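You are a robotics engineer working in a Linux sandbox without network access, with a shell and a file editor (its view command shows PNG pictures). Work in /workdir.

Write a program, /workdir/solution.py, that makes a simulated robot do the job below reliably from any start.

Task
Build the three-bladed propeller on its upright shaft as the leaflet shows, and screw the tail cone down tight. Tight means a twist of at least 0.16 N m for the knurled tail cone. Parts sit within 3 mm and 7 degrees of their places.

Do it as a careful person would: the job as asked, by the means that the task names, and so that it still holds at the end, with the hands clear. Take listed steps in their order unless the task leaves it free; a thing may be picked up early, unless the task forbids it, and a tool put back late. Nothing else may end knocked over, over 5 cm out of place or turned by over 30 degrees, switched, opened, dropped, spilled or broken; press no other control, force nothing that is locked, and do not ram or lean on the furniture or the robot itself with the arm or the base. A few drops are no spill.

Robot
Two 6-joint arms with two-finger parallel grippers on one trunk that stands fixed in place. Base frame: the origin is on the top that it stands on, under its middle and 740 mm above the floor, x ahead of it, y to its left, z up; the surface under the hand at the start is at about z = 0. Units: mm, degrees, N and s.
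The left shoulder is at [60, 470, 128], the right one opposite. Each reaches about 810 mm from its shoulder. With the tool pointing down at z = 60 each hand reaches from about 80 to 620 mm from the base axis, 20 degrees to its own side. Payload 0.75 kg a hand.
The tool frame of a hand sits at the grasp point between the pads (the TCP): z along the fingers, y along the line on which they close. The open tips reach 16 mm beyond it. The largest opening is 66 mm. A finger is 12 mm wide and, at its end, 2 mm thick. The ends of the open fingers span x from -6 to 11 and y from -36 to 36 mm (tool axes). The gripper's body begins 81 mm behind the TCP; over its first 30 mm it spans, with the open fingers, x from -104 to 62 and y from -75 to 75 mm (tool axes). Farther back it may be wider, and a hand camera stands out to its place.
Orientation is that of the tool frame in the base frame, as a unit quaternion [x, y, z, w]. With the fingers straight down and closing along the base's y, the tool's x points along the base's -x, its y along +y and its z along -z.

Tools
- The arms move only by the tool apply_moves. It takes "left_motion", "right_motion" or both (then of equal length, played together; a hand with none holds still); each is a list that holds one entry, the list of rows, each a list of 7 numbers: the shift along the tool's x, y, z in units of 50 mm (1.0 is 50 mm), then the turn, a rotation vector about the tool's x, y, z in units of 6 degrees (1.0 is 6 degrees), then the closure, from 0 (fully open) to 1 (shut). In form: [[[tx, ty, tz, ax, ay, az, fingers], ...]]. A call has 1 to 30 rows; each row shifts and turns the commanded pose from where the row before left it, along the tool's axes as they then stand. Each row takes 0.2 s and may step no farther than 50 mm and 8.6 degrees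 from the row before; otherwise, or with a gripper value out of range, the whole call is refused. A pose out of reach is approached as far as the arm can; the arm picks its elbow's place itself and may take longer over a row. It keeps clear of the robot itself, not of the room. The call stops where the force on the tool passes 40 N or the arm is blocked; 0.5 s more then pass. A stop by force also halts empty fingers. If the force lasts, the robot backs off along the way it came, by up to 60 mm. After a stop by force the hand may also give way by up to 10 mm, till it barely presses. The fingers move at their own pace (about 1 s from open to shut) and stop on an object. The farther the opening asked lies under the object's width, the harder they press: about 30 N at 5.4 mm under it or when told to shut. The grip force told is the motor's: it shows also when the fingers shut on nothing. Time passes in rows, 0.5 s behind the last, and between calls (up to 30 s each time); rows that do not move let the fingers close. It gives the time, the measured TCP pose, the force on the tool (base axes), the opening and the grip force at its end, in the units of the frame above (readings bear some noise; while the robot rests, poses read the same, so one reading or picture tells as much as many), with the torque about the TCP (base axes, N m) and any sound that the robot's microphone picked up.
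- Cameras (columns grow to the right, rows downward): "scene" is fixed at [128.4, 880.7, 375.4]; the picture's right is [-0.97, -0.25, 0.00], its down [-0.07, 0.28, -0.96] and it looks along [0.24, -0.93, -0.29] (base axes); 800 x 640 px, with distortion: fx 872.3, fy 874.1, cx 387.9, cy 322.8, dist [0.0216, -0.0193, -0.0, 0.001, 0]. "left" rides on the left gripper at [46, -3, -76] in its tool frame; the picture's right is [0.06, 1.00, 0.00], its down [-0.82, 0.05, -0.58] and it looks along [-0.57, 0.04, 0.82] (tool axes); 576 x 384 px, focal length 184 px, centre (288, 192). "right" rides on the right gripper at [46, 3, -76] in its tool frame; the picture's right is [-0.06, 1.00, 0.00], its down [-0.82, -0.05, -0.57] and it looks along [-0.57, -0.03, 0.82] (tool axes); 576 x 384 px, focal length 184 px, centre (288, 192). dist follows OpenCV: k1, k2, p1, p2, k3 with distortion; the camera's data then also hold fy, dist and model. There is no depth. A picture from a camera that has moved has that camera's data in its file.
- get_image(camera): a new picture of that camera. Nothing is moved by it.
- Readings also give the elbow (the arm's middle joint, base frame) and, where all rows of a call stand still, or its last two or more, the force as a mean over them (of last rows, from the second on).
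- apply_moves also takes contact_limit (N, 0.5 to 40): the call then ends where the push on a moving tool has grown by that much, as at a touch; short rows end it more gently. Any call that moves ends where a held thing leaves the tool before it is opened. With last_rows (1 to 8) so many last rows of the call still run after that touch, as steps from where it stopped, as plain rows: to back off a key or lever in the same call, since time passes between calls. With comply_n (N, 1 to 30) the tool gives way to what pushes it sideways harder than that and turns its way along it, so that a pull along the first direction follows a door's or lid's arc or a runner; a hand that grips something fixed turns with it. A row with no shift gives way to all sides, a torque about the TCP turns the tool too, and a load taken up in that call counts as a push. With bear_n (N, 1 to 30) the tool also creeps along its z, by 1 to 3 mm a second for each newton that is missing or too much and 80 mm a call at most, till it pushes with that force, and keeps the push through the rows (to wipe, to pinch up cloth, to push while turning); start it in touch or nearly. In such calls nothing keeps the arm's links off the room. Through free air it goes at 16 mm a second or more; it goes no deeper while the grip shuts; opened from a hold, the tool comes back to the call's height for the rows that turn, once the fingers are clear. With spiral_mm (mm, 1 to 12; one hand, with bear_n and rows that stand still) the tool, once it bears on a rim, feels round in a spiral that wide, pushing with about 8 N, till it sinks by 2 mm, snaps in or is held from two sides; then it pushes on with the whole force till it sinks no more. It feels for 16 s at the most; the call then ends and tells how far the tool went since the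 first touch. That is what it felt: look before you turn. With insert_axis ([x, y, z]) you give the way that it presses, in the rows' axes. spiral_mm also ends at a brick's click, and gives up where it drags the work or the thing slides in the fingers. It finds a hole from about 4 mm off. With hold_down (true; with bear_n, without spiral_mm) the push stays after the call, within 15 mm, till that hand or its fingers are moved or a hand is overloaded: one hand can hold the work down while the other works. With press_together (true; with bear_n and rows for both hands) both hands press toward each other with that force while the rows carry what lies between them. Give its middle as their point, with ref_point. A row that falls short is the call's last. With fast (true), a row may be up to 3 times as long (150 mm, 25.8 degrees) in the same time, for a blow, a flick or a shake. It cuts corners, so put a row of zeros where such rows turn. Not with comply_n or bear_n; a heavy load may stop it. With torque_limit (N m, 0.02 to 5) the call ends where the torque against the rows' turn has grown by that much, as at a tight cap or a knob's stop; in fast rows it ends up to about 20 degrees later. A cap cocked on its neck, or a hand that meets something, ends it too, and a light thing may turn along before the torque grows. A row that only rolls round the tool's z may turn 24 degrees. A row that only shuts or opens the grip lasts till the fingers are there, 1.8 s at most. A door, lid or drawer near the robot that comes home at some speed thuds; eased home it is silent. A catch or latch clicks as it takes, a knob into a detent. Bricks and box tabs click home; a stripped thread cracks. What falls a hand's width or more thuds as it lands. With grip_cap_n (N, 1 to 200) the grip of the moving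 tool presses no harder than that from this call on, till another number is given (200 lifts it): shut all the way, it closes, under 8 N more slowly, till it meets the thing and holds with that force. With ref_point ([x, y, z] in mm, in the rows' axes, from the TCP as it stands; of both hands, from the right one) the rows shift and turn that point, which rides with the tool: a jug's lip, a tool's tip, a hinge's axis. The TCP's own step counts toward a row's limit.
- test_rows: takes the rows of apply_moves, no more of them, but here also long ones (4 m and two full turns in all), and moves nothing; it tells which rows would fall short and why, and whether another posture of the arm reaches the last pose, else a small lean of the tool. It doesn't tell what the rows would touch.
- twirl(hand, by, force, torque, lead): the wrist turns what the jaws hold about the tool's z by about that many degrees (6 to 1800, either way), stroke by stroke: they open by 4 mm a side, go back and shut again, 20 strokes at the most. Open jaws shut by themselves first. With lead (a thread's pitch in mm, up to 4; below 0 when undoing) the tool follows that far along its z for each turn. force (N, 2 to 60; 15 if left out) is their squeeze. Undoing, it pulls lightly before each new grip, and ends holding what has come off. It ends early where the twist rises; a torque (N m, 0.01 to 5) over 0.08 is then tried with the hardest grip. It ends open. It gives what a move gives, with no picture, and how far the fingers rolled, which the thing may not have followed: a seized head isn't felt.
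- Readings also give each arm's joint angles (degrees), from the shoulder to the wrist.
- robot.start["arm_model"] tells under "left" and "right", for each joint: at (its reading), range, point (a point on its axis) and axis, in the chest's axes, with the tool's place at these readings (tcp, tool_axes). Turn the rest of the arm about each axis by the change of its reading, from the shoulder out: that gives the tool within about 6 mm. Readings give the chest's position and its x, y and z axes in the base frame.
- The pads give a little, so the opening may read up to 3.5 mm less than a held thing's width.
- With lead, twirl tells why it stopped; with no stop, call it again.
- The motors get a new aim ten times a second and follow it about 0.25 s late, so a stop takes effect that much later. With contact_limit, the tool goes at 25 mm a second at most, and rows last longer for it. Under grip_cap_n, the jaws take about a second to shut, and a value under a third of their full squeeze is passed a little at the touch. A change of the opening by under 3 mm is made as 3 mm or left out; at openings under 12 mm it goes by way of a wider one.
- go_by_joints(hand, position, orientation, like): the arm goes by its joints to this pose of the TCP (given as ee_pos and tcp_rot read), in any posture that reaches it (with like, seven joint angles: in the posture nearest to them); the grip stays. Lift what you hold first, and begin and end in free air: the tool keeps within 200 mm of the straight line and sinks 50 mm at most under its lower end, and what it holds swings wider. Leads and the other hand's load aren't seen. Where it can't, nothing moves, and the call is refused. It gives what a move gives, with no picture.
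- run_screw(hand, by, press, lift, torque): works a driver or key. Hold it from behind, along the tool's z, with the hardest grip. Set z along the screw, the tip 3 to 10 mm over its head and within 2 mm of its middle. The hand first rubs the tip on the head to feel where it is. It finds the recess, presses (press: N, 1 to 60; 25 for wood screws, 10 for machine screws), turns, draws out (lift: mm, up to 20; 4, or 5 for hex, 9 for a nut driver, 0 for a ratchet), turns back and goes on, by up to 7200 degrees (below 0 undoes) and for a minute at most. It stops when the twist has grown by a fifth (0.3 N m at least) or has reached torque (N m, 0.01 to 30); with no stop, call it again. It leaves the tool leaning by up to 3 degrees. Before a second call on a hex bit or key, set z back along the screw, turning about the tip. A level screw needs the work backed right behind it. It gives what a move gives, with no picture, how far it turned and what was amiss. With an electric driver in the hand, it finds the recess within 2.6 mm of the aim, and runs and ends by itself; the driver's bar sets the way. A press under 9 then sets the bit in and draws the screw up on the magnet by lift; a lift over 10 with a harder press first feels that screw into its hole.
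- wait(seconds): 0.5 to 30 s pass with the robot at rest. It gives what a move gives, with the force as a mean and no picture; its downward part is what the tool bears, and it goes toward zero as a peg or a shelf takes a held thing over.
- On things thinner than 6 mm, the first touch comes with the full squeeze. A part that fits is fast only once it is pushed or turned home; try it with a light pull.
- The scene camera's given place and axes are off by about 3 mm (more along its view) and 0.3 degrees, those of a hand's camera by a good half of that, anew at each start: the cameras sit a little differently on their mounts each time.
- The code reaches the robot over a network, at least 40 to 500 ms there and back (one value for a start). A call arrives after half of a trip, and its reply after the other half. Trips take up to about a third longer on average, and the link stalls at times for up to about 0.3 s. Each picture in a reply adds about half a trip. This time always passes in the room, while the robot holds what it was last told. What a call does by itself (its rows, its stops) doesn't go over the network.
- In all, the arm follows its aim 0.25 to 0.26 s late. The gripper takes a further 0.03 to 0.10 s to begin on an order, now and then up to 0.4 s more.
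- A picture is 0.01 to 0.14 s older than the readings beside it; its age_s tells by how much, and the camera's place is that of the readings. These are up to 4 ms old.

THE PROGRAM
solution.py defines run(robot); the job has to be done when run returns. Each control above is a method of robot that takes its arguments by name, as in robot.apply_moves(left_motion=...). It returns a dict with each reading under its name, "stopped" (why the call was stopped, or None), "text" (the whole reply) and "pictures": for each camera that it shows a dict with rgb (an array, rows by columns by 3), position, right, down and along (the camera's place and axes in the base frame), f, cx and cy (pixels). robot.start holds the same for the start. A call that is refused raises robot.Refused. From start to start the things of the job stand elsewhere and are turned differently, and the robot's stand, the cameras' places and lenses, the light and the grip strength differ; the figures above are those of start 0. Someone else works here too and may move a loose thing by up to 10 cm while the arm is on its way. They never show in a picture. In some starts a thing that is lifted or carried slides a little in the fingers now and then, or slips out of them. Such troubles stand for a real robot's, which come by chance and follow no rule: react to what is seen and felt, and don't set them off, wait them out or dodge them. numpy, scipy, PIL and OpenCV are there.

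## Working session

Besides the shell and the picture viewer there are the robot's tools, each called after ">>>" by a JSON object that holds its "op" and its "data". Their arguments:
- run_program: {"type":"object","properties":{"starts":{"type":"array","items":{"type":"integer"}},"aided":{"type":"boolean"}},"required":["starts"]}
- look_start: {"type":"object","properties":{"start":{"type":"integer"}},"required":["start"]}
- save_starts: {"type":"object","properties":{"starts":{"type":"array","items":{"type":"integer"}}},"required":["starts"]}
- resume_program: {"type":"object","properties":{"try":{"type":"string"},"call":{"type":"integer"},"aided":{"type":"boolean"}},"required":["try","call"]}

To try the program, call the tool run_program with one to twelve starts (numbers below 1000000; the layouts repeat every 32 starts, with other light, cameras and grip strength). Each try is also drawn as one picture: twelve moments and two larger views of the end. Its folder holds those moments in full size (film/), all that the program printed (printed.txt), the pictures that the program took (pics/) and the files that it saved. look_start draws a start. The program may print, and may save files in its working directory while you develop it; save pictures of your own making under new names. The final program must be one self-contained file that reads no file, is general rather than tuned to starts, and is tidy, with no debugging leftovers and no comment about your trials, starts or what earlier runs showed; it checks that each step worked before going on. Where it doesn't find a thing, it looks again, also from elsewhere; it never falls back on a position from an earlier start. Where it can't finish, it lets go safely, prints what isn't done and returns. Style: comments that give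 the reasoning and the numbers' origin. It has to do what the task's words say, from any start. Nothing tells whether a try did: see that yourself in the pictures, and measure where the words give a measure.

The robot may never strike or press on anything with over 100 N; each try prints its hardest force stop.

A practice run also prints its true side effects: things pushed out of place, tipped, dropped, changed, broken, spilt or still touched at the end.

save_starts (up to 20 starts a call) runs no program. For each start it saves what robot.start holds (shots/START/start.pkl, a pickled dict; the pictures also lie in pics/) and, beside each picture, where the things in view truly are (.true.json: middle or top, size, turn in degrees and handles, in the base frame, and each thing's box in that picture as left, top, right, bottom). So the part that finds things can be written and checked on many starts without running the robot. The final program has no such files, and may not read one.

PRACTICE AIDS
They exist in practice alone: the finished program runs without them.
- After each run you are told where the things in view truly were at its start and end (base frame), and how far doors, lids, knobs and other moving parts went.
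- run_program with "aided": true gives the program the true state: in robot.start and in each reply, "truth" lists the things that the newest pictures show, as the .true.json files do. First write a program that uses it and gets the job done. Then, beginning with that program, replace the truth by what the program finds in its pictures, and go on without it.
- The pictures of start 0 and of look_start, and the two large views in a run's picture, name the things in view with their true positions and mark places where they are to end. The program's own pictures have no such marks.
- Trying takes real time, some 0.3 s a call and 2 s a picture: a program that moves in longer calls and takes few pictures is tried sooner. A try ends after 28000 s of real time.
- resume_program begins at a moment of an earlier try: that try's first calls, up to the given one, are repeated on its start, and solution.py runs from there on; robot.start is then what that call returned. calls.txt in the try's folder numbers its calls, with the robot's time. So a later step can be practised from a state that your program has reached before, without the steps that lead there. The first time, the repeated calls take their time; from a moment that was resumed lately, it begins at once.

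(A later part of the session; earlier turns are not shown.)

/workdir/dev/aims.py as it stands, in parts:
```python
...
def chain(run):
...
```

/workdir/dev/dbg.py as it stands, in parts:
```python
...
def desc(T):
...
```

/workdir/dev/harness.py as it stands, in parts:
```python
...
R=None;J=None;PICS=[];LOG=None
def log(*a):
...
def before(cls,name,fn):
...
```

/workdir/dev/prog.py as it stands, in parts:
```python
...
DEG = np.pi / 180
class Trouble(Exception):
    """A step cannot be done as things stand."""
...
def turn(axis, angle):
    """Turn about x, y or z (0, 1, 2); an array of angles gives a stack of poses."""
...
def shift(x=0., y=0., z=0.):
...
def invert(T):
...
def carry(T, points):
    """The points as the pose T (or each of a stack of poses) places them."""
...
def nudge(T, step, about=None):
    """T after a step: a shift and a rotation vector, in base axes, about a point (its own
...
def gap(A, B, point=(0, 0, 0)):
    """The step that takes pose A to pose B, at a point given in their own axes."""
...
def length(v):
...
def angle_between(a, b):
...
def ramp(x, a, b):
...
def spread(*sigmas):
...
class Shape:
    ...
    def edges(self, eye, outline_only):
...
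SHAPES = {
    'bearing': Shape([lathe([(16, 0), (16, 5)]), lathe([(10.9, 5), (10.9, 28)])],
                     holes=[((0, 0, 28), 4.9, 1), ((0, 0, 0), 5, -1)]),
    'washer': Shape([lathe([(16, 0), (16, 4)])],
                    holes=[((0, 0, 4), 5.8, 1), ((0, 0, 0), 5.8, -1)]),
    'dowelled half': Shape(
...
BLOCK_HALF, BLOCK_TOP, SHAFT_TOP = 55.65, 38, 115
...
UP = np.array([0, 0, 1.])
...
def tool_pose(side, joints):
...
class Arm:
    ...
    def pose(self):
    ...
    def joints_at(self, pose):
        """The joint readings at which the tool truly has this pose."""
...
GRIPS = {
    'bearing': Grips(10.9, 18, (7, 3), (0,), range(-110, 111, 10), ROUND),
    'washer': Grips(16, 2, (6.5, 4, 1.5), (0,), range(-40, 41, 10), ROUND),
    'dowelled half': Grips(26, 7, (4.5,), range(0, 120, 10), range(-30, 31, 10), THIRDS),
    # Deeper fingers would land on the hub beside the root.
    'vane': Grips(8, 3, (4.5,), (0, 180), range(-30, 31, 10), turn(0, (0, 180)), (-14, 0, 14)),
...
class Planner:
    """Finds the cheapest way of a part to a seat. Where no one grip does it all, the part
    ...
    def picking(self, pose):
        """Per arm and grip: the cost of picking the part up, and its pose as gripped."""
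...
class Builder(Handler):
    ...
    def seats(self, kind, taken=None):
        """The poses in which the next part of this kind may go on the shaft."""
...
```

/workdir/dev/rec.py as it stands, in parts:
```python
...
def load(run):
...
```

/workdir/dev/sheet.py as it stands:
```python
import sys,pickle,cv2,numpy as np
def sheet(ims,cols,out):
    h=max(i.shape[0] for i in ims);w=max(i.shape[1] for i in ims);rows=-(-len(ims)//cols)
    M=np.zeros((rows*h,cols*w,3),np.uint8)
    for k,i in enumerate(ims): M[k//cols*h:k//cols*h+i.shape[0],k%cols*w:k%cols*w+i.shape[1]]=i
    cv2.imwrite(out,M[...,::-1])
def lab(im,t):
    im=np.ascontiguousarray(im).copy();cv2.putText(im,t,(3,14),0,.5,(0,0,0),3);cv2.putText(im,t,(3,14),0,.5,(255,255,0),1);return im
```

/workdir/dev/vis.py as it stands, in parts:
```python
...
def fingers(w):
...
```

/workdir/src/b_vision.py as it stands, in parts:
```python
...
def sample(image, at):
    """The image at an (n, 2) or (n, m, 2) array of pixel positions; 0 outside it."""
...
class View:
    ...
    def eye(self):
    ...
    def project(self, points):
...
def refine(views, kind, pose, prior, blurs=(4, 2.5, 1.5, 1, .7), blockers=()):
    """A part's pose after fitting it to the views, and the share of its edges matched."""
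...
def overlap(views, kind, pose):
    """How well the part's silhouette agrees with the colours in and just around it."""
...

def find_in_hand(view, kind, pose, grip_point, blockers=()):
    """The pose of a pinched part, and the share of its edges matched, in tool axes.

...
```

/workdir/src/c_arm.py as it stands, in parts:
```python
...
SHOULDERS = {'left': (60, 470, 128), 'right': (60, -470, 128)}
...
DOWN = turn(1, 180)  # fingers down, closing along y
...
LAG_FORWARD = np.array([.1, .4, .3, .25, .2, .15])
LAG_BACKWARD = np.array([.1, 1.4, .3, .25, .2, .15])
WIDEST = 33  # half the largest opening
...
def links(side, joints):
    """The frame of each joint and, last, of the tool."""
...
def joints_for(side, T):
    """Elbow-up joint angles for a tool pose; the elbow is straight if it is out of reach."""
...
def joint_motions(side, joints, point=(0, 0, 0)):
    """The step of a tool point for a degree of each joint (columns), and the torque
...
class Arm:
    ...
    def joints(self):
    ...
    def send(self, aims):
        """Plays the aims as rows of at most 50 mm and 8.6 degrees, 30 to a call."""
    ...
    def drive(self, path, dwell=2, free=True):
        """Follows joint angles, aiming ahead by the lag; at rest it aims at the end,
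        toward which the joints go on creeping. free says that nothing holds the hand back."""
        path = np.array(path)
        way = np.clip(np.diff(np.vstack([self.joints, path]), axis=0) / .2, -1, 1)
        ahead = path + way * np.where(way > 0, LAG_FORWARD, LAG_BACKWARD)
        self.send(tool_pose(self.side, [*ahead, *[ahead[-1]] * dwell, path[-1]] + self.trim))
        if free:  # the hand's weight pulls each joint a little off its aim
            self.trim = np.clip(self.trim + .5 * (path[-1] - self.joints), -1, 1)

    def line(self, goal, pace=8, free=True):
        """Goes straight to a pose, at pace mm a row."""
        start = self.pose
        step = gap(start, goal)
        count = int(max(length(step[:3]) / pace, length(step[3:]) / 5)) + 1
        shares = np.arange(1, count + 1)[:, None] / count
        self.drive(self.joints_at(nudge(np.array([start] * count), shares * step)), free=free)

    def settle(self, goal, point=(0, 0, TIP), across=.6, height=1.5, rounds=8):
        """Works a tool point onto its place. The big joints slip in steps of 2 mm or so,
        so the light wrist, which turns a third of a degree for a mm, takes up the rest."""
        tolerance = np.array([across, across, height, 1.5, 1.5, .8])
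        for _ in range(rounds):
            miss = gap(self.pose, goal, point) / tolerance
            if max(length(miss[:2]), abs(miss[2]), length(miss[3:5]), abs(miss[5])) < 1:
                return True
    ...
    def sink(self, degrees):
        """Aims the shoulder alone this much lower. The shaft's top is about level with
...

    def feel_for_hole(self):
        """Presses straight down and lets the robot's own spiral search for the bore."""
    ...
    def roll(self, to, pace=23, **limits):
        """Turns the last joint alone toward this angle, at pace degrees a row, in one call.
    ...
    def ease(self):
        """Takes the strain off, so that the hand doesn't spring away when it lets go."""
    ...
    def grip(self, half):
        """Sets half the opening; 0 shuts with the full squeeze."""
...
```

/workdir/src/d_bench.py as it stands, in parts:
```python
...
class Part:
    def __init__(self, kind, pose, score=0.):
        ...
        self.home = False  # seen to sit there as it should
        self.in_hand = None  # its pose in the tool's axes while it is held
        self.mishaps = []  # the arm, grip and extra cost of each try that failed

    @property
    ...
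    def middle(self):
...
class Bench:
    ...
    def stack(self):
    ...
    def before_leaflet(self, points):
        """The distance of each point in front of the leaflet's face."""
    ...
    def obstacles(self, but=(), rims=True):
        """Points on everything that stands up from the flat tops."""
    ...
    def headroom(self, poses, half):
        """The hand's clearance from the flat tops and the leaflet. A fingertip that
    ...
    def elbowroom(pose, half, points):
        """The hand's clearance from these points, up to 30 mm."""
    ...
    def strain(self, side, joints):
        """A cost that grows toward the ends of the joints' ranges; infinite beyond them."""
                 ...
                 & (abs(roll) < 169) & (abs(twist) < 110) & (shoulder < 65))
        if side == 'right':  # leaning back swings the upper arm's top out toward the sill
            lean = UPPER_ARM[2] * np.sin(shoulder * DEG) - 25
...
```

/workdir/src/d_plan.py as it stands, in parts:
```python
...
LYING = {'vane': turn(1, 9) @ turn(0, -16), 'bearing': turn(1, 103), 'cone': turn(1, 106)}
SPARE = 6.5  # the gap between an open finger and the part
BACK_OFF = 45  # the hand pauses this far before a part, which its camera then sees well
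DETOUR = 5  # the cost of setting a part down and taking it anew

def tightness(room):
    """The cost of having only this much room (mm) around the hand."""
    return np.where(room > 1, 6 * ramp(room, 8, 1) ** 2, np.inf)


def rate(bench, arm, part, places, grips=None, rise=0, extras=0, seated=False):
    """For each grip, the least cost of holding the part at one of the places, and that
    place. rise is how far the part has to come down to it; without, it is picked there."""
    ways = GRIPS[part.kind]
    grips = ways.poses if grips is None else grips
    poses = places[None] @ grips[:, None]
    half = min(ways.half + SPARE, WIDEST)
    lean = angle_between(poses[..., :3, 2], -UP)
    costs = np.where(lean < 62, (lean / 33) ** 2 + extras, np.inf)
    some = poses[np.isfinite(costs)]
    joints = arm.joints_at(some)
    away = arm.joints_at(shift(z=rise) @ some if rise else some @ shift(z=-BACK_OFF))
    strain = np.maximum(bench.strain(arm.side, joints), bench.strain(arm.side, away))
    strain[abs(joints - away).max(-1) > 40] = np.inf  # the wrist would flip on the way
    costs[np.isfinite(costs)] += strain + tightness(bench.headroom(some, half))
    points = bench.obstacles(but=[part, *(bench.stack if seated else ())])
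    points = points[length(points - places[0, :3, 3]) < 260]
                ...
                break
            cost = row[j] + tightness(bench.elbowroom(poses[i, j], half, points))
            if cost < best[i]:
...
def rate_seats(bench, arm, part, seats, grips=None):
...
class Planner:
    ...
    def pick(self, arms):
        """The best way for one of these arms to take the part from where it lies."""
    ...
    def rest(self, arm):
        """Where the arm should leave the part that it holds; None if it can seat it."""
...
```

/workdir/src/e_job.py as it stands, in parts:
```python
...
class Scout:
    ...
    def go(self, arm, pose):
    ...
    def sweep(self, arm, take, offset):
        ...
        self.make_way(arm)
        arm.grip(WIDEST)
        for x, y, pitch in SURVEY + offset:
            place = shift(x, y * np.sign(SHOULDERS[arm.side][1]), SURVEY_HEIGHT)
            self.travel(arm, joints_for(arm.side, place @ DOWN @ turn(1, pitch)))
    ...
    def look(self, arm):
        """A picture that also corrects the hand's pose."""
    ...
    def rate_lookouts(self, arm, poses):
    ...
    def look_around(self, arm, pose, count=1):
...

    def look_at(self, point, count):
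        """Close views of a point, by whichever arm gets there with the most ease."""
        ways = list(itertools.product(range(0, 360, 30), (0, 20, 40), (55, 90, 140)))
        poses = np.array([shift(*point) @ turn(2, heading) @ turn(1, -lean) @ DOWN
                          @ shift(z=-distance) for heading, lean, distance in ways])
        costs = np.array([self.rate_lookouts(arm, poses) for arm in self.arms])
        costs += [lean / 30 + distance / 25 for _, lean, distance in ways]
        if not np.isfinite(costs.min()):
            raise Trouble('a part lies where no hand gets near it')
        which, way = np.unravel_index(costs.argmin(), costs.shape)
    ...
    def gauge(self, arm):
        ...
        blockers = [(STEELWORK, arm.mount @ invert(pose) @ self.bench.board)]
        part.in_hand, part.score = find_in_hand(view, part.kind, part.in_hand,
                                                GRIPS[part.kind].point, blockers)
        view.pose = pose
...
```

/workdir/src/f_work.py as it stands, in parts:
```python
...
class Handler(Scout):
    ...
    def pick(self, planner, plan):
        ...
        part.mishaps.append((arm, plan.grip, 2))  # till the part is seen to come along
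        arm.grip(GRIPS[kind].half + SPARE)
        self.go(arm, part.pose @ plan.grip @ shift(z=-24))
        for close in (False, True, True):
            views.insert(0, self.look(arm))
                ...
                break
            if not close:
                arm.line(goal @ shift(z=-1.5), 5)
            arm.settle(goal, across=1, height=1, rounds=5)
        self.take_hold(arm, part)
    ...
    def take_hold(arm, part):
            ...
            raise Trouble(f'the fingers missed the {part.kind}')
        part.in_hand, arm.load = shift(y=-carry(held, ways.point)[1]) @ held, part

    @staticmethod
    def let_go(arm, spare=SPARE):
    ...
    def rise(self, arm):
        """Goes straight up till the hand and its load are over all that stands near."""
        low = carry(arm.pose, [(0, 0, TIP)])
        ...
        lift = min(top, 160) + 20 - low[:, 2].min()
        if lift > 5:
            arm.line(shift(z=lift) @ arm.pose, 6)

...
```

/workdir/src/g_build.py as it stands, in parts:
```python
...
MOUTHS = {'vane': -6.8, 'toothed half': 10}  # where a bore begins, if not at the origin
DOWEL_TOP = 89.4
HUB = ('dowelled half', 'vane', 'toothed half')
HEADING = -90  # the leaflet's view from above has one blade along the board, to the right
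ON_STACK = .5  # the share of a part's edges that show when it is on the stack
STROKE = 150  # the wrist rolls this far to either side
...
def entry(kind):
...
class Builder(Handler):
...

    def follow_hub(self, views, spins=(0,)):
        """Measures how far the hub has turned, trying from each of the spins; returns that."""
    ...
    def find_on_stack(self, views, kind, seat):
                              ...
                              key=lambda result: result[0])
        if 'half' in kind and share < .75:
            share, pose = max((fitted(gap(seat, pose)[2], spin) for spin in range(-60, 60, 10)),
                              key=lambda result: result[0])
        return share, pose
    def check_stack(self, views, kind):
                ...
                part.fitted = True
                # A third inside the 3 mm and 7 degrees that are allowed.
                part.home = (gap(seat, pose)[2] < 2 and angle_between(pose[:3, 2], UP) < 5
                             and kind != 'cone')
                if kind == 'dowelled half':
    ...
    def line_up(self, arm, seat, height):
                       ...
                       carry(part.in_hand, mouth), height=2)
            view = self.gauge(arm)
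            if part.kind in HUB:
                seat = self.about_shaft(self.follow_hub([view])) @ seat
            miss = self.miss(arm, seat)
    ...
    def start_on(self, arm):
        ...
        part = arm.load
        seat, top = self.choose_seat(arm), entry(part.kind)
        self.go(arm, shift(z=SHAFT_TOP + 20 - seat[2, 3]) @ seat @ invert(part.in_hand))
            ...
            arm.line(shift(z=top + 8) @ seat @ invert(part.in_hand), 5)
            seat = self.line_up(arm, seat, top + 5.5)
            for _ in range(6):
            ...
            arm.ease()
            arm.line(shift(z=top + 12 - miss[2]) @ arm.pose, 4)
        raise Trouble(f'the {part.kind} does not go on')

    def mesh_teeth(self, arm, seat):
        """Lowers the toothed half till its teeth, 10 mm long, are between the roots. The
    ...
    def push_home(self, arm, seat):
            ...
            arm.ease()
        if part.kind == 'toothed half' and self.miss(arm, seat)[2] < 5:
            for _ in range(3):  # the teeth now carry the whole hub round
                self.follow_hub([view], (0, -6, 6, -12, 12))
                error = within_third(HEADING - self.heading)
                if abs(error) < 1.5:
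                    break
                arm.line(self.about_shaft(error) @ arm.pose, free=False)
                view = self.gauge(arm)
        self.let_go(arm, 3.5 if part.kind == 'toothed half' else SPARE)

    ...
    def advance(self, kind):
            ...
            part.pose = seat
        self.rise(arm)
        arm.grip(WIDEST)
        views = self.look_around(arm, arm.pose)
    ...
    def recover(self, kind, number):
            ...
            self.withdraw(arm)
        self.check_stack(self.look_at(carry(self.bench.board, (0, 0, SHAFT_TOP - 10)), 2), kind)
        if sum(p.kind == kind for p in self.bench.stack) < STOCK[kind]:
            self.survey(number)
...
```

```bash
cd /workdir/dev && grep CHECK ../runs/022_start1/log.txt | sed -n 7,10p; python3 - <<'E'
from dbg import *
import pickle
j=pickle.load(open(sorted(glob.glob('../runs/022_start1/ck_3[0-9][0-9].pkl'))[1],'rb'))
p=[p for p in j.bench.parts if p.kind=='vane' and not p.fitted][0];print(desc(p.pose))
pl=Planner(j.bench,j.arms,p,j.seats('vane'))
print('seating',pl.seating.min(1));f,_=pl.picking(p.pose);print('first',f.min(1))
W=GRIPS['vane'];P=(p.pose@W.symmetries)[None]@W.poses[:,None];P=P.reshape(-1,4,4);P=P[angle_between(P[:,:3,2],-UP)<62]
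arm=j.arms[1];q=arm.joints_at(P);pts=j.bench.obstacles([p])
for T,qq in zip(P,q): print(angle_between(T[:3,2],-UP).round(),qq.round(),j.bench.strain('right',qq).round(1),j.bench.headroom(T,14.5).round(1),round(j.bench.elbowroom(T,14.5,pts),1)) if j.bench.elbowroom(T,14.5,pts)>-3 else 0
print(invert(j.bench.board)@p.pose)
E
```

```text
[260 477s] CHECKPOINT 260 vane
[325 615s] CHECKPOINT 325 vane
[334 615s] CHECKPOINT 334 recover
[368 615s] CHECKPOINT 368 vane
[ 446.2 -120.3   22.4] tilt 18.7 xhead -89.9 zhead -26
seating [0.  0.3]
first [inf inf]
37.0 [ 41.  73.  11.   3. 132. 131.] inf -16.9 2.3
27.0 [ 44.  71.  11.  -6. 123. 128.] inf 6.0 0.3
21.0 [ 47.  53.  45. -13.  97. 131.] 0.0 9.4 -0.8
32.0 [ 38.  72.  11.  11. 127. 131.] inf -16.7 3.3
20.0 [ 41.  61.  30.   2. 109. 129.] 3.3 6.6 0.6
11.0 [ 44.  46.  56.  -6.  86. 131.] 0.0 10.2 -0.7
31.0 [ 35.  72.  11.  19. 122. 131.] inf -18.2 4.0
17.0 [ 38.  52.  46.   9.  95. 127.] 0.0 6.4 0.9
3.0 [ 41.  41.  65.   1.  76. 130.] 0.0 11.0 -0.6
32.0 [ 32.  60.  35.  24. 106. 125.] 1.6 -20.2 3.8
19.0 [ 35.  46.  58.  17.  85. 123.] 0.1 4.5 0.5
9.0 [ 38.  36.  74.  10.  66. 127.] 0.0 10.4 -0.4
36.0 [ 30.  54.  49.  31.  96. 118.] 0.2 -22.7 3.0
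25.0 [ 32.  42.  68.  26.  76. 117.] 0.1 2.2 0.1
18.0 [ 35.  33.  82.  20.  57. 120.] 0.1 9.6 -0.6
42.0 [ 27.  50.  59.  39.  88. 110.] 0.3 -25.5 2.1
33.0 [ 29.  39.  76.  36.  69. 109.] 0.3 -0.4 0.3
28.0 [ 32.  30.  89.  33.  50. 111.] 0.2 8.8 -0.7
49.0 [ 24.  48.  67.  48.  83. 101.] 0.5 -28.5 1.5
42.0 [26. 37. 83. 48. 65. 99.] 0.5 -3.3 0.4
37.0 [29. 29. 96. 49. 46. 98.] 0.5 8.2 -0.8
37.0 [ 29.  29.  94.  48.  46. -81.] 0.5 8.2 -0.8
42.0 [ 26.  38.  82.  48.  65. -80.] 0.5 -2.2 0.7
49.0 [ 25.  48.  66.  48.  84. -78.] 0.5 -27.5 1.5
28.0 [ 32.  31.  88.  32.  51. -68.] 0.2 8.9 -0.7
33.0 [ 29.  39.  74.  36.  70. -70.] 0.3 0.5 0.5
42.0 [ 27.  50.  57.  40.  89. -69.] 0.3 -24.6 2.1
18.0 [ 36.  33.  81.  20.  58. -59.] 0.1 9.6 -0.6
25.0 [ 32.  42.  66.  26.  77. -62.] 0.1 2.9 0.1
36.0 [ 30.  54.  47.  32.  97. -61.] 0.2 -21.9 3.0
9.0 [ 39.  37.  73.  10.  67. -53.] 0.0 10.4 -0.4
19.0 [ 35.  47.  56.  17.  86. -56.] 0.1 5.0 0.5
32.0 [ 33.  62.  31.  25. 108. -54.] 2.9 -19.7 3.8
3.0 [ 42.  41.  64.   2.  77. -49.] 0.0 11.0 -0.8
17.0 [ 38.  53.  44.  10.  97. -52.] 0.0 6.7 0.9
31.0 [ 36.  72.  11.  19. 122. -48.] inf -17.9 4.1
11.0 [ 45.  47.  54.  -6.  87. -48.] 0.0 10.2 -0.7
20.0 [ 41.  63.  24.   3. 111. -50.] 6.1 6.5 0.6
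32.0 [ 39.  72.  11.  12. 127. -48.] inf -16.6 3.3
21.0 [ 47.  54.  42. -13.  98. -49.] 0.1 9.4 -0.8
27.0 [ 44.  71.  11.  -5. 123. -52.] inf 6.0 0.3
37.0 [ 41.  73.  11.   4. 132. -49.] inf -17.0 2.3
[[   0.      0.96    0.29  128.2 ]
 [  -0.99    0.04   -0.14 -146.32]
 [  -0.15   -0.28    0.95   22.44]
 [   0.      0.      0.      1.  ]]
```

```bash
cd /workdir/dev && python3 - <<'E'
import re
for st in (0,1,4,7,24,29):
    L=open(f'../runs/022_start{st}/log.txt').read().split('\n');out=[];kind=None;on=False
    for l in L:
        if 'PLAN' in l: kind=l.split('PLAN ')[1][:4]
        if 'start_on' in l: on=True;cur=[];n0=int(l[1:].split()[0])
        if on and ' miss ' in l: v=[float(x) for x in l.split('miss')[1].strip(' []').split()];cur.append(f'{v[2]:.0f}')
        if on and ('SPIRAL' in l or 'TROUBLE' in l): cur.append(l.split('] ')[1][:7])
        if on and ('on_stack' in l or ' cone ' in l and 'score' in l): on=False;print(st,kind,int(l[1:].split()[0])-n0,' '.join(cur[-14:]))
E
grep -h "cone \|roll\|hub\|settle" ../runs/022_start7/log.txt | tail -22 | cut -c1-110; grep -h "cone \|roll\|hub\|settle" ../runs/022_start29/log.txt | tail -21 | cut -c1-110
```

```text
0 bear 24 82 82 77 75 69 68 1
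0 wash 54 51 53 53 54 51 50 45 40 42 3 2 1
0 dowe 25 50 49 49 46 43 39 39 1
0 vane 22 18 14 11 10 5 4 1
1 bear 43 81 82 81 82 82 82 78 75 68 68 4 -0
1 wash 53 52 57 55 53 52 48 45 45 35 37 1
1 dowe 23 48 48 44 42 36 36 0
1 vane 23 17 17 15 9 4 4 1
1 vane 50 16 18 19 18 16 12 4 4 -0
4 bear 30 82 80 81 77 74 69 70 10 6 5
4 wash 53 53 56 56 53 50 50 50 48 46 42 41 5 12 8
4 dowe 20 51 52 49 46 42 40 40 2
4 vane 26 17 18 16 16 11 7 5 4 1
4 vane 22 19 17 14 12 7 1 2 1
4 vane 23 16 16 13 7 7 3 4 2
4 toot 25 29 29 24 18 12 12 1 1
7 bear 46 83 82 83 83 82 81 78 74 69 70 3 3 2
7 wash 26 55 54 54 53 48 44 44 0
7 dowe 23 50 48 46 43 39 39 1
7 vane 39 16 16 13 20 20 19 13 10 3 2 4 0
7 vane 26 17 16 13 10 7 1 0 0
7 vane 26 18 17 16 12 11 5 5 0
7 toot 27 30 30 25 21 18 17 9 4 0
7 cone 21 17 14 11 9 9
24 bear 106 78 111 88 88 90 82 79 78 78 78 78 SPIRAL 61 -0
24 wash 63 54 55 56 54 53 49 45 38 39 19 18 TROUBLE
24 dowe 194 SPIRAL 43 50 51 49 52 52 52 47 42 40 34 33 TROUBLE
29 bear 42 82 82 83 83 83 82 81 77 70 69 8 2 0
29 wash 54 55 53 56 55 54 54 54 49 44 45 30 14 2
29 dowe 18 TROUBLE
29 dowe 34 49 50 49 49 50 50 46 44 38 37 1
29 vane 45 16 16 18 17 17 16 13 12 11 3 2 2 2 1
29 vane 43 17 16 18 16 16 14 13 6 6 4 4 4
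29 vane 36 16 18 16 17 17 16 13 8 5 4 4 -1
29 toot 28 26 27 27 25 20 15 15 6 1
29 cone 18 18 18 12 9 9 9 9 9
[422 751s] settle False [ 0.2 -0.  -1.4 -1.1 -0.7 -0.1]
[424 751s] cone 8.91 score 0.67 [-0.08 -0.35] hand [ 0.35  1.14 19.05]
[430 769s] roll False 148.8 twist -0.061 F [-5.7, 9.3, -0.3]
[434 769s] cone 7.90 score 0.67 [-0.02 -0.33] hand [ 0.55  0.09 18.12]
[437 786s] roll False 148.8 twist -0.119 F [-2.5, 3.6, 6.0]
[441 786s] cone 6.82 score 0.63 [ 0.01 -0.32] hand [ 0.32 -0.11 16.95]
[446 806s] roll False 149.2 twist -0.066 F [-1.7, 1.5, 7.8]
[450 806s] cone 5.79 score 0.66 [ 0.04 -0.28] hand [ 0.94 -0.52 16.02]
[454 826s] roll False 149.1 twist -0.087 F [1.2, -2.3, 0.6]
[458 826s] cone 4.73 score 0.69 [ 0.04 -0.34] hand [-0.06  0.5  19.74]
[460 842s] roll False 149.0 twist -0.053 F [0.6, -2.3, 2.8]
[464 842s] cone 3.67 score 0.67 [-0.06 -0.28] hand [-1.11  0.81 19.56]
[467 859s] roll False 149.0 twist -0.077 F [-7.4, 11.9, 0.0]
[471 859s] cone 2.64 score 0.67 [-0.03 -0.41] hand [ 0.88  0.22 21.22]
[476 880s] roll False 148.9 twist -0.024 F [-3.8, 4.9, -0.7]
[480 880s] cone 1.56 score 0.66 [-0.01 -0.25] hand [ 1.56 -0.46 18.68]
[484 895s] settle False [-0.1 -0.5  1.5 -1.2 -0.6 -0.1]
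[486 899s] roll True -71.6 twist 0.368 F [4.0, -3.9, 4.3]
[490 899s] cone 1.36 score 0.65 [-0.03 -0.23] hand [ 1.2   0.7  20.33]
[494 912s] settle False [-0.7  0.6  0.4 -1.  -1.5 -0.5]
[496 915s] roll True -148.7 twist 0.098 F [4.3, -4.8, 3.5]
[504 915s] hub -0.1 -> -89.3
[546 858s] cone 8.67 score 0.58 [0.36 0.05] hand [-0.16 -0.46 19.43]
[549 874s] roll False 149.7 twist -0.052 F [-1.1, -1.6, 6.6]
[553 874s] cone 7.58 score 0.58 [0.25 0.11] hand [-0.52 -0.54 17.89]
[559 894s] roll False 150.0 twist -0.053 F [5.1, 9.9, 13.2]
[563 894s] cone 6.57 score 0.61 [0.25 0.03] hand [ 0.01  0.26 18.72]
[566 909s] roll False 149.9 twist -0.005 F [4.4, 9.0, 14.8]
[570 909s] cone 5.57 score 0.60 [0.27 0.08] hand [ 0.19 -0.25 17.73]
[574 922s] settle False [-0.1 -0.1 -0.2  0.9 -0.6 -0.1]
[576 930s] roll False 149.8 twist -0.071 F [0.8, 3.5, 0.4]
[580 930s] cone 4.43 score 0.58 [0.25 0.1 ] hand [-0.25  0.36 21.25]
[585 949s] roll False 150.0 twist -0.032 F [-4.0, -4.3, 0.1]
[589 949s] cone 3.59 score 0.60 [0.27 0.08] hand [ 0.26 -0.05 20.36]
[593 966s] roll False 149.9 twist -0.064 F [-2.3, -2.4, 0.1]
[597 966s] cone 2.45 score 0.57 [0.21 0.13] hand [ 0.28  1.68 19.8 ]
[600 982s] roll False 150.1 twist -0.043 F [1.8, 5.8, 1.8]
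[604 982s] cone 1.51 score 0.57 [0.23 0.11] hand [-0.24  0.74 17.33]
[609 997s] roll True -59.2 twist 0.194 F [-0.9, -1.5, -0.4]
[613 997s] cone 1.10 score 0.56 [0.2  0.05] hand [ 0.45 -2.06 17.58]
[617 1007s] settle False [-0.9  0.4  0.2 -0.7 -0.2 -0.3]
[619 1010s] roll True -150.1 twist 0.225 F [0.5, 1.1, -0.5]
[627 1010s] hub -0.3 -> -91.7
```

```bash
cd /workdir && grep "turn roll\|STOP\|gripped" runs/021_start3/log.txt | tail -12 | cut -c1-120; grep CHECK runs/022_start7/log.txt | tail -3; cd dev; python3 - <<'E'
import rec
L=rec.load('022_start7')
for n in (486,487,496,497): print(L[n][2]['text'][:60].replace('\n',' '),L[n][2]['stopped'],L[n][2]['left_torque'],L[n][2]['left_joint angles'],L[n][2]['time_s']-L[n-1][2]['time_s'])
E
```

```text
[522 926s] turn roll 149.2 aim 150.0 twist -0.063 F [3.5, -7.2, 1.7] z 123.5 None  []
[534 949s] gripped roll -150.0 aim -149.7 twist -0.034 F [-9.1, 15.0, -0.5] z 124.0 None  []
[535 953s] turn roll -51.1 aim -50.0 twist -0.051 F [5.1, -12.3, 12.3] z 123.2 None  []
[536 956s] turn roll 49.0 aim 50.0 twist -0.047 F [-1.9, 1.6, 2.4] z 123.0 None  []
[537 959s] turn roll 148.9 aim 150.0 twist -0.05 F [-3.4, 6.8, 0.1] z 122.4 None  []
[544 974s] gripped roll -150.7 aim -149.8 twist -0.008 F [-9.9, 17.3, -2.0] z 121.5 None  []
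[545 978s] turn roll -51.1 aim -50.0 twist -0.087 F [-3.1, 2.2, 1.8] z 121.2 None  []
[546 981s] turn roll 48.5 aim 50.0 twist -0.158 F [-4.0, 4.2, 0.8] z 121.1 None  []
[547 983s] STOP roll 75.1 aim 75.1 twist 0.33 F [-2.8, 6.2, -2.0] z 121.0 stopped in row 4 (left hand): the torque grew 
[557 1002s] gripped roll -151.9 aim -150.4 twist -0.02 F [-8.2, 13.7, -3.4] z 121.2 None  []
[558 1003s] STOP roll -150.3 aim -150.3 twist 0.259 F [-1.8, 3.6, 0.1] z 121.2 stopped in row 3 (left hand): the torque 
[563 1008s] gripped roll -151.2 aim -150.0 twist 0.027 F [-1.3, 1.7, -1.0] z 121.3 None  []
[322 555s] CHECKPOINT 322 toothed half
[363 621s] CHECKPOINT 363 cone
[384 686s] CHECKPOINT 384 cone
time_s: 899.1 left_ee_pos: [320.3, 73.3, 120.2] left_tcp_rot stopped in row 9 (left hand): the torque grew by the amount asked; the commanded pose is now the measured one [-0.01, 0.27, -0.36] [56.9, 26.0, 0.0, 73.9, -0.4, 81.8, 71.6] 2.7000000000000455
time_s: 900.3 left_ee_pos: [320.3, 73.4, 120.3] left_tcp_rot None [-0.39, -0.31, -0.22] [56.8, 26.0, 0.0, 73.9, -0.1, 81.9, 71.6] 1.1999999999999318
time_s: 915.0 left_ee_pos: [320.5, 71.0, 121.7] left_tcp_rot stopped in row 3 (left hand): the torque grew by the amount asked; the commanded pose is now the measured one [0.16, 0.08, -0.1] [56.7, 26.4, 0.0, 72.9, 0.5, 82.4, 148.6] 1.3999999999999773
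time_s: 916.0 left_ee_pos: [320.5, 71.0, 121.7] left_tcp_rot None [-0.21, -0.56, 0.16] [56.7, 26.4, 0.0, 72.9, 0.5, 82.4, 148.6] 1.0
```

```bash
cd /workdir/dev && python3 - <<'E'
from aims import *
E=[]
for st in (0,1,7,29):
    for n,s,Q,e,r,dt in chain(f'022_start{st}'):
        if r['stopped']: continue
        g=gap(tool_pose(s,Q[-1]),tool_pose(s,Q[-1]+e));E.append([length(g[:2]),g[2],length(g[3:]),len(Q),r[s+'_grip_width']>60])
E=np.array(E)
for m in (E[:,4]>0,E[:,4]==0): print(m.sum(),'\n',np.percentile(E[m,:3],[0,1,10,50,90,99,100],axis=0).T)
E
```

```text
740 
 [[  0.1   0.2   0.6   1.5   2.9   4.2   6.5]
 [-12.5 -11.3  -5.2  -0.2   2.9   4.6   5.4]
 [  0.1   0.1   0.3   0.6   1.    1.5   2.2]]
1059 
 [[  0.1   0.2   0.4   1.3   2.6   3.7   4.6]
 [-16.2 -11.4  -7.4  -2.    2.9   9.6  20.8]
 [  0.    0.2   0.3   0.6   1.1   1.5   1.7]]
```

```bash
cd /workdir && cat > dev/ed.py <<'E'
def sub(path, old, new, cnt=1):
    path='/workdir/'+path
    s=open(path).read()
    assert old in s,(path,old)
    open(path,'w').write(s.replace(old,new,cnt))
def between(path,a,b,new):
    """replaces from the start of a up to (not including) b"""
    path='/workdir/'+path
    s=open(path).read();i=s.index(a);k=s.index(b,i+len(a)) if b else len(s)
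    open(path,'w').write(s[:i]+new+s[k:])
E
cd dev && python3 - <<'E'
from ed import *
# ---- arm
between('src/c_arm.py','''        path = np.array(path)
        way =''','''    def line(self''','''        path = np.array(path)
        steps = np.diff(np.vstack([self.joints, path]), axis=0)
        if abs(steps).max() > 90:
            raise Trouble('the wrist is at the end of its range')
        way = np.clip(steps / .2, -1, 1)
        ahead = path + way * np.where(way > 0, LAG_FORWARD, LAG_BACKWARD)
        self.send(tool_pose(self.side, [*ahead, *[ahead[-1]] * dwell, path[-1]] + self.trim))
        short = gap(self.read, self.aim)
        if free and (length(short[:2]) > 8 or abs(short[2]) > 19 or length(short[3:]) > 3):
            # More than friction explains: the robot has cut the rows short to keep clear
            # of itself, and counts the next ones from where it is.
            self.aim = tool_pose(self.side, self.joints + self.trim)
        elif free:  # the hand's weight pulls each joint a little off its aim
            self.trim = np.clip(self.trim + .5 * (path[-1] - self.joints), -1, 1)

''')
sub('src/c_arm.py','''        tolerance = np.array([across, across, height, 1.5, 1.5, .8])
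''','''        tolerance = np.array([across, across, height, 1.5, 1.5, .8])
        if (abs(gap(self.pose, goal, point)) > (5, 5, 6, 2.5, 2.5, 10)).any():
            self.line(goal, 5)
''')
sub('src/c_arm.py','''    def feel_for_hole(self):''','''    def lift(self, height):
        """Goes up by the shoulder alone, which works at any reach."""
        start = self.joints
        by = height / joint_motions(self.side, start)[0][2, 1]
        self.drive(start + np.outer(np.linspace(0, by, int(height / 6) + 2)[1:], np.eye(6)[1]))

    def wiggle(self):
        """Swings the fingertips round a small circle, twice. One degree is 3.5 mm, of
        which friction swallows half."""
        phase = np.linspace(0, 4 * np.pi, 21)
        swing = np.outer(np.sin(phase), np.eye(6)[3]) + np.outer(np.cos(phase), np.eye(6)[4])
        swing *= np.minimum(1, 2.5 * np.sin(phase / 4))[:, None]
        self.send(tool_pose(self.side, joints_for(self.side, self.aim) + swing))

    def feel_for_hole(self):''')

# ---- vision
between('src/b_vision.py','def find_in_hand(',None,'''def find_in_hand(view, kind, anchor, grip_point, blockers):
    """The pose of a pinched part in tool axes, the share of its edges matched, and the
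    anchor for the next time. Fits start from that, lest their small errors add up.

    Between the pads the part can slide along x and z and pivot about y. All of that is
    tried against the picture's grain; the anchor moves only for a clearly better match.
    """
    shape, grain = SHAPES[kind], view.grain()
    pads = carry(anchor, grip_point)
    slides = np.stack(np.mgrid[-8:8.1:.8, :1, -8:12.1:1.], -1).reshape(-1, 3)
    guesses = []
    for pivot in range(-60, 61, 6):
        turned = nudge(anchor, np.array([0, 0, 0, 0, pivot, 0.]), pads)
        index = shape.edges(carry(invert(turned), view.eye), False)
        points = carry(turned, shape.point[index])
        along = (view.project(carry(turned, shape.point[index] + shape.tangent[index]))
                 - view.project(points))
        twice = 2 * np.arctan2(along[:, 1], along[:, 0])
        weight = shape.weight[index] * length(along)
        found = sample(grain, view.project(points + slides[:, None]))
        scores = (found * np.c_[np.cos(twice), np.sin(twice)]).sum(-1) @ weight / weight.sum()
        guesses.append((scores.max(), shift(*slides[scores.argmax()]) @ turned))
    results = []
    for guess in [anchor] + [guess for _, guess in sorted(guesses, key=lambda g: -g[0])[:6]]:
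        pose, share = refine([view], kind, guess, spread(1, .4, .8, 2, 2.5, 2),
                             (2.5, 1.5, 1, .7), blockers)
        step = gap(anchor, pose, grip_point)
        doubt = .03 + .05 * ramp(length(step[:3]), 2, 8) + .2 * ramp(length(step[3:]), 5, 40)
        score = share + .3 * overlap([view], kind, pose)
        if guess is anchor:
            results.append((score, pose, share, anchor))
        else:
            results.append((score - doubt, pose, share,
                            nudge(anchor, step * (1, 0, 1, 0, 1, 0), pads)))
    return max(results, key=lambda result: result[0])[1:]


''')
sub('src/e_job.py','''        part.in_hand, part.score = find_in_hand(view, part.kind, part.in_hand,
                                                GRIPS[part.kind].point, blockers)''','''        part.in_hand, part.score, part.anchor = find_in_hand(
            view, part.kind, part.anchor, GRIPS[part.kind].point, blockers)''')
sub('src/d_bench.py','''        self.in_hand = None  # its pose in the tool's axes while it is held
''','''        self.in_hand = None  # its pose in the tool's axes while it is held
        self.anchor = None  # the same, as it was when taken or after its last slide
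''')
sub('src/f_work.py','''        part.in_hand, arm.load = shift(y=-carry(held, ways.point)[1]) @ held, part
''','''        part.in_hand = part.anchor = shift(y=-carry(held, ways.point)[1]) @ held
        arm.load = part
''')

# ---- bench: trunk clearance
sub('src/d_bench.py','''        if side == 'right':  # leaning''','''        # The robot refuses to bring the forearm within some 100 mm of its trunk.
        reach = length((links(side, joints)[3, ..., :3, 3] - SHOULDERS[side])[..., :2])
        way = np.stack([np.cos(waist * DEG), np.sin(waist * DEG)], -1)
        nearest = np.clip(-way @ SHOULDERS[side][:2], 0, reach)
        valid &= length(SHOULDERS[side][:2] + way * nearest[..., None]) > 110
        if side == 'right':  # leaning''')

# ---- plan: narrow openings, graded tightness
sub('src/d_plan.py','''SPARE = 6.5  # the gap between an open finger and the part
''','''SPARE, NARROW = 6.5, 3  # the gap between an open finger and the part; where room is short
''')
between('src/d_plan.py','def tightness(room):','def rate(bench','''def tightness(room):
    """The cost of having only this much room (mm) around the hand. The soft arm gives way
    to what it brushes, so that is left as a last resort."""
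    return np.where(room > -2, 6 * ramp(room, 8, 1) ** 2 + 8 * ramp(room, 1, -2) * 3, np.inf)


def opening(bench, kind, pose, points):
    """The cost of getting the fingers round a part between these points, and the gap
    that they should leave on either side of it."""
    options = []
    for spare, cost in ((SPARE, 0), (NARROW, 2)):
        if not options or options[0][0] > cost:
            room = bench.elbowroom(pose, GRIPS[kind].half + spare, points)
            options.append((cost + tightness(room), spare))
    return min(options)


''')
sub('src/d_plan.py','''            cost = row[j] + tightness(bench.elbowroom(poses[i, j], half, points))''','''            cost = row[j] + opening(bench, part.kind, poses[i, j], points)[0]''')
sub('src/d_plan.py','''    costs[np.isfinite(costs)] += strain + tightness(bench.headroom(some, half))
''','''    winding = abs(joints[:, 5] - arm.joints[5]) / 400  # tips the scales between equals
    costs[np.isfinite(costs)] += (strain + winding
                                  + tightness(bench.headroom(some, ways.half + SPARE)))
''')
sub('src/d_plan.py','''    half = min(ways.half + SPARE, WIDEST)
''','')
sub('src/d_plan.py','8 * ramp(room, 1, -2) * 3','24 * ramp(room, 1, -2)')

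# ---- handler
sub('src/f_work.py','''        arm.grip(GRIPS[kind].half + SPARE)
        self.go(arm, part.pose @ plan.grip @ shift(z=-24))
''','''        spare = opening(self.bench, kind, part.pose @ plan.grip, self.bench.obstacles([part]))[1]
        arm.grip(GRIPS[kind].half + spare)
        self.go(arm, part.pose @ plan.grip @ shift(z=-24))
''')
sub('src/f_work.py','''            if not close:
                arm.line(goal @ shift(z=-1.5), 5)
''','''            if not close and spare < SPARE:
                arm.settle(goal @ shift(z=-14), across=1, height=3)
            if not close:
                arm.line(goal @ shift(z=-1.5), 5)
''')
sub('src/f_work.py','''        self.gauge(arm)
        part.mishaps.clear()''','''        self.gauge(arm)
        part.anchor = part.in_hand
        part.mishaps.clear()''')
sub('src/f_work.py','''        if lift > 5:
            arm.line(shift(z=lift) @ arm.pose, 6)''','''        if lift > 5:
            arm.lift(lift)''')
sub('src/f_work.py','''        arm.grip(WIDEST)
        arm.line(arm.pose @ shift(z=-BACK_OFF))''','''        self.rise(arm)
        arm.grip(WIDEST)''')
sub('src/f_work.py','''Goes straight up till''','''Goes up till''')

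# ---- scout: look_at with given arms, near present joints
sub('src/e_job.py','''    def look_at(self, point, count):
        """Close views of a point, by whichever arm gets there with the most ease."""
''','''    def look_at(self, point, count):
        """Close views of a point, by the arm that gets there with the most ease."""
''')
sub('src/e_job.py','''        costs = np.array([self.rate_lookouts(arm, poses) for arm in self.arms])
''','''        costs = np.array([self.rate_lookouts(arm, poses)
                          + length(arm.joints_at(poses) - arm.joints) / 80
                          + length(arm.pose[:3, 3] - point) / 100 for arm in self.arms])
''')

# ---- builder
sub('src/g_build.py','ON_STACK = .5  # the share of a part\'s edges that show when it is on the stack','ON_STACK = .42  # of its edges, a part on the stack shows over 0.55, an absent one 0.25')
sub('src/g_build.py','DOWEL_TOP = 89.4\n','DOWEL_TOP = 89.4\nSHAFT_STEP = 99  # where the thread ends and the shaft widens\n')
sub('src/g_build.py','''        if 'half' in kind and share < .75:
''','''        # A toothed half that is down has the heading of the hub.
        if kind == 'dowelled half' or kind == 'toothed half' and gap(seat, pose)[2] > 5:
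''')
sub('src/g_build.py','''            share, pose = max((fitted(gap(seat, pose)[2], spin) for spin in range(-60, 60, 10)),
                              key=lambda result: result[0])''','''            share, pose = max((fitted(gap(seat, pose)[2], spin) for spin in range(-60, 60, 10)),
                              key=lambda result: result[0])''')
sub('src/g_build.py','''                # A third inside the 3 mm and 7 degrees that are allowed.
                part.home = (gap(seat, pose)[2] < 2 and angle_between(pose[:3, 2], UP) < 5
                             and kind != 'cone')''','''                # A vane droops by 6 degrees till the toothed half clamps it.
                tilt = angle_between(pose[:3, 2], UP) - 5 * (kind == 'vane')
                part.home = gap(seat, pose)[2] < 3 and tilt < 6 and kind != 'cone\'''')
between('src/g_build.py','''        seat, top = self.choose_seat(arm), entry(part.kind)''','''            seat = self.line_up(''','''        top = entry(part.kind)
        # The cone slips on by only 4 mm before its thread begins.
        entered = top - (2 if part.kind == 'cone' else 4)
        for attempt in range(4):
            for _ in range(3):  # on the way the part may shift, and another seat be better
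                seat = self.choose_seat(arm)
                over = shift(z=SHAFT_TOP + 20 - seat[2, 3]) @ seat @ invert(part.in_hand)
                step = gap(arm.pose, over)
                if length(step[:2]) < 12 and length(step[3:]) < 20:
                    break
                self.rise(arm)
                self.go(arm, over)
                self.gauge(arm)
            arm.line(shift(z=top + 8) @ seat @ invert(part.in_hand), 5)
''')
sub('src/g_build.py','''            arm.line(shift(z=top + 12 - miss[2]) @ arm.pose, 4)''','''            arm.lift(max(top + 12 - miss[2], 8))''')
between('src/g_build.py','    def mesh_teeth(','''        if part.kind == 'toothed half' and self.miss(arm, seat)[2] < 5:''','''    def lower(self, arm, seat, height):
        """Aims the held part 4 mm under this height over its seat, which is as hard as it
        can be pushed without sliding in the fingers. Returns whether it got there."""
        arm.line(shift(z=height - 4) @ seat @ invert(arm.load.in_hand), 3, free=False)
        for _ in range(2):
            if self.miss(arm, seat)[2] > height + 2:
                arm.wiggle()
                arm.sink(.4)
        self.gauge(arm)
        return self.miss(arm, seat)[2] < height + 3

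    def mesh_teeth(self, arm, seat):
        """Lowers the toothed half till its teeth, 10 mm long, are between the roots. The
        hub would turn along under it, so it is lifted to try a little to either side."""
        for offset in (0, 1.5, -1.5, 3, -3, 5, -5):
            if self.lower(arm, seat @ turn(2, offset), 2):
                return seat @ turn(2, offset)
            arm.line(shift(z=14) @ seat @ invert(arm.load.in_hand), 3, free=False)
            seat = self.about_shaft(self.follow_hub([self.gauge(arm)], (0, -6, 6))) @ seat
        return seat

    def push_home(self, arm, seat):
        """Slides the held part down to its seat. If it stays caught at the shaft's step,
        that is because the hand leans on it; it slips down when the fingers open."""
        part = arm.load
        step = SHAFT_STEP - seat[2, 3]
        if part.kind == 'toothed half':
            seat = self.mesh_teeth(arm, seat)
        if (part.kind in ('vane', 'toothed half') or self.miss(arm, seat)[2] < step - 4
                or self.lower(arm, seat, step - 5)):
            self.lower(arm, seat, 0)
''')
sub('src/g_build.py','''                self.follow_hub([view], (0, -6, 6, -12, 12))
''','''                self.follow_hub([self.look(arm)], (0, -6, 6, -12, 12))
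''')
sub('src/g_build.py','''                arm.line(self.about_shaft(error) @ arm.pose, free=False)
                view = self.gauge(arm)
''','''                arm.line(self.about_shaft(error) @ arm.pose, free=False)
''')
sub('src/g_build.py','''        arm.grip(WIDEST)
        views = self.look_around(arm, arm.pose)
''','''        views = self.look_at_stack(1)
''')
sub('src/g_build.py','''        self.check_stack(self.look_at(carry(self.bench.board, (0, 0, SHAFT_TOP - 10)), 2), kind)
''','''        self.check_stack(self.look_at_stack(2), kind)
''')
sub('src/g_build.py','''    def follow_hub(self''','''    def look_at_stack(self, count):
        return self.look_at(carry(self.bench.board, (0, 0, SHAFT_TOP - 10)), count)

    def follow_hub(self''')
E
cd /workdir; cat > dev/exp.py <<'E'
from harness import *
class Enough(Exception): pass
N=[0]
def count(j,k,n):
    N[0]+=1
    if N[0]>5: raise Enough()
before(Builder,'recover',count)
def torque_test(j):
    part=j.bench.stack[-1];part=[p for p in j.bench.stack if p.kind=='cone'][0]
    arm,seat=j.retake(part);j.take_hold(arm,part);arm.roll(arm.joints[5]);q0=arm.joints[5]
    for i in range(14):
        arm.send([arm.aim@turn(2,1)]*4)
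        log('TQ',i+1,f'lag {joints_for(arm.side,arm.aim)[5]-arm.joints[5]:.2f} moved {arm.joints[5]-q0:.2f} twist {arm.twist:.3f}',R.last['text'].split('time_s')[0],[l for l in R.last['text'].split('\n')[1:] if not l.startswith(('left','right','chest'))])
    j.let_go(arm,5)
def main(j,R):
    try:
        j.build();print('BUILT');torque_test(j)
    except Trouble as t: print('GIVEN UP',t,j.remaining())
    except Enough: print('ENOUGH')
    j.stand_clear()
E
cat > dev/t_plan.py <<'E'
from dbg import *
import pickle,time,sys
kinds=[a for a in sys.argv[1:] if not a[0].isdigit()]
def load(st):
    F=sorted(glob.glob(f'/workdir/runs/0[2-9][0-9]_start{st}/ck_2[0-9].pkl'))
    if F and int(F[-1].split('/')[-2][:3])>21: return pickle.load(open(F[-1],'rb'))
    j=Builder.__new__(Builder);j.heading=-90;j.bench=pickle.load(open(f'/tmp/bench{st}.pkl','rb'))
    j.arms=pickle.load(open(f'/tmp/sv{st}.pkl','rb'))[1] if st<12 else pickle.load(open(f'/tmp/arms{st}.pkl','rb'))
    for p in j.bench.parts: p.mishaps=[]
    for a in j.arms: a.read=shift(444,402*np.sign(SHOULDERS[a.side][1]),230)@DOWN;a.play=np.zeros(6)
    return j
def one(st):
    j=load(st);b=j.bench;out=f'{st}: ';t=time.time()
    for kind in ('bearing','washer','dowelled half','vane','vane','vane','toothed half','cone'):
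        seats=j.seats(kind);out+=f' | {kind[:1]}'
        for it in range(4):
            pl,P=min(((P.pick(j.arms),P) for P in (Planner(b,j.arms,p,seats) for p in b.parts if p.kind==kind and not p.fitted)),key=lambda p:p[0].cost)
            T=pl.pose@pl.grip;out+=f" {pl.arm.side[0]}{pl.cost:.0f}";p=pl.part
            if pl.cost>14: out+=f"(lean {angle_between(T[:3,2],-UP):.0f} g{angle_between(pl.grip[:3,2],-UP):.0f} {p.middle.round()} leaf {b.before_leaflet(p.middle):.0f})"
            if not np.isfinite(pl.cost): p.fitted=True;p.pose=seats[0];break
            p.in_hand=invert(pl.grip);rest=P.rest(pl.arm);p.in_hand=None
            if rest is None: p.pose=rate_seats(b,pl.arm,p,seats,pl.grip[None])[1][0];p.fitted=True;break
            p.pose=rest;out+='>'
    return out+f' {time.time()-t:.0f}s'
if __name__=='__main__':
    from multiprocessing import Pool
    with Pool(2) as p:
        for o in p.imap(one,[int(a) for a in sys.argv[1:] if a.isdigit()] or [*range(25),29]): print(o,flush=True)
E
./build.sh dev; cd dev; export OMP_NUM_THREADS=1 OPENBLAS_NUM_THREADS=1; ls /tmp/bench*.pkl | wc -l; python3 -c "import harness,exp"; time python3 t_plan.py
```

```text
24
0:  | b l0 | w l0 | d l1 | v l1 | v r2 | v r6> l1 | t l0 | c l18(lean 5 g110 [458. 303.  26.] leaf 77)> l12> l1 16s
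1:  | b l5 | w l0 | d l1 | v r2 | v r8 | v r10 | t l0 | c l15(lean 48 g60 [457. -51.  25.] leaf 63)> l1 18s
2:  | b l1 | w l1 | d l2 | v r1 | v r1 | v r6 | t l2 | c linf(lean 7 g110 [ 472. -150.   13.] leaf 17) 1s
3:  | b r0 | w l1 | d l0 | v r1 | v r3 | v l3 | t l0 | c l17(lean 4 g110 [438.  95.  26.] leaf 103)> l12> l1 19s
4:  | b l1 | w l1 | d r1 | v r1 | v r1 | v r1 | t l1 | c r15(lean 29 g80 [ 376. -162.   26.] leaf 113)> r1 11s
5:  | b l0 | w l1 | d l0 | v r0 | v r1 | v r4 | t r1 | c r29(lean 16 g80 [499. -91.  10.] leaf 43)> r1 10s
6:  | b l0 | w l0 | d l1 | v r2 | v r3 | v r13> l1 | t l9 | c l18(lean 4 g110 [431. 157.  26.] leaf 115)> l12> l1 23s
7:  | b l0 | w l0 | d l1 | v r2 | v r2 | v l3 | t l2 | c l13> l1 8s
8:  | b l7 | w l1 | d l0 | v l1 | v r2 | v l17(lean 49 g0 [202.  49.  10.] leaf 300) | t l1 | c l25(lean 57 g50 [497.  29.  14.] leaf 40)> r1 20s
9:  | b l0 | w l0 | d l1 | v l1 | v l1 | v l3 | t l0 | c l20(lean 36 g80 [505. 179.  16.] leaf 21)> l1 8s
10:  | b l0 | w l0 | d l3 | v l1 | v r1 | v l4 | t l1 | c l14> l1 5s
11:  | b r0 | w l1 | d r1 | v l2 | v r2 | v r3 | t r1 | c l11> r1 7s
12:  | b l0 | w l1 | d l1 | v r3 | v r24(lean 19 g17 [ 338. -201.   18.] leaf 177) | v linf(lean 68 g33 [ 482. -164.   10.] leaf 46) | t r2 | c l12> r1 11s
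13:  | b l0 | w l0 | d l1 | v l0 | v l2 | v r2 | t l1 | c l12> l1 5s
14:  | b l0 | w l0 | d l3 | v r3 | v l4 | v r10> l1 | t l1 | c l12> l1 10s
15:  | b l0 | w l1 | d r2 | v r2 | v r3 | v l4 | t l2 | c l13> r1 9s
16:  | b l0 | w l0 | d l1 | v l1 | v l1 | v r6 | t l0 | c l15(lean 41 g50 [482. 241.  16.] leaf 49)> l1 6s
17:  | b l0 | w l0 | d l1 | v r0 | v r1 | v r12> l0 | t l0 | c r12> l1 13s
18:  | b l5 | w l1 | d r2 | v r0 | v r1 | v r8 | t l1 | c r18(lean 37 g70 [ 449. -109.   27.] leaf 65)> l5 16s
19:  | b l0 | w l1 | d r1 | v r1 | v r1 | v r5 | t l1 | c l15(lean 49 g60 [440.   1.  26.] leaf 83)> r1 9s
20:  | b l0 | w l1 | d r2 | v r1 | v r1 | v l4 | t l1 | c l15(lean 42 g70 [505. 163.  14.] leaf 34)> r1 9s
21:  | b l1 | w l1 | d l1 | v r1 | v r1 | v r3 | t l2 | c l25(lean 5 g110 [444. 109.  15.] leaf 38)> l12> r1 20s
22:  | b l0 | w l0 | d l1 | v l3 | v l3 | v l3 | t l0 | c l21(lean 35 g80 [506. 165.  15.] leaf 23)> l1 8s
23:  | b l0 | w l0 | d l1 | v r1 | v r1 | v r11 | t l1 | c r18(lean 5 g110 [443. -37.  28.] leaf 72)> l12> l1 24s
24:  | b l0 | w l0 | d l0 | v r2 | v l3 | v r5 | t l0 | c l14(lean 29 g80 [457. 142.  26.] leaf 73)> l1 10s
29:  | b l0 | w l1 | d l0 | v r1 | v r1 | v r1 | t l1 | c r13> r1 9s
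real	2m35.259s
user	5m0.455s
sys	0m4.827s
```

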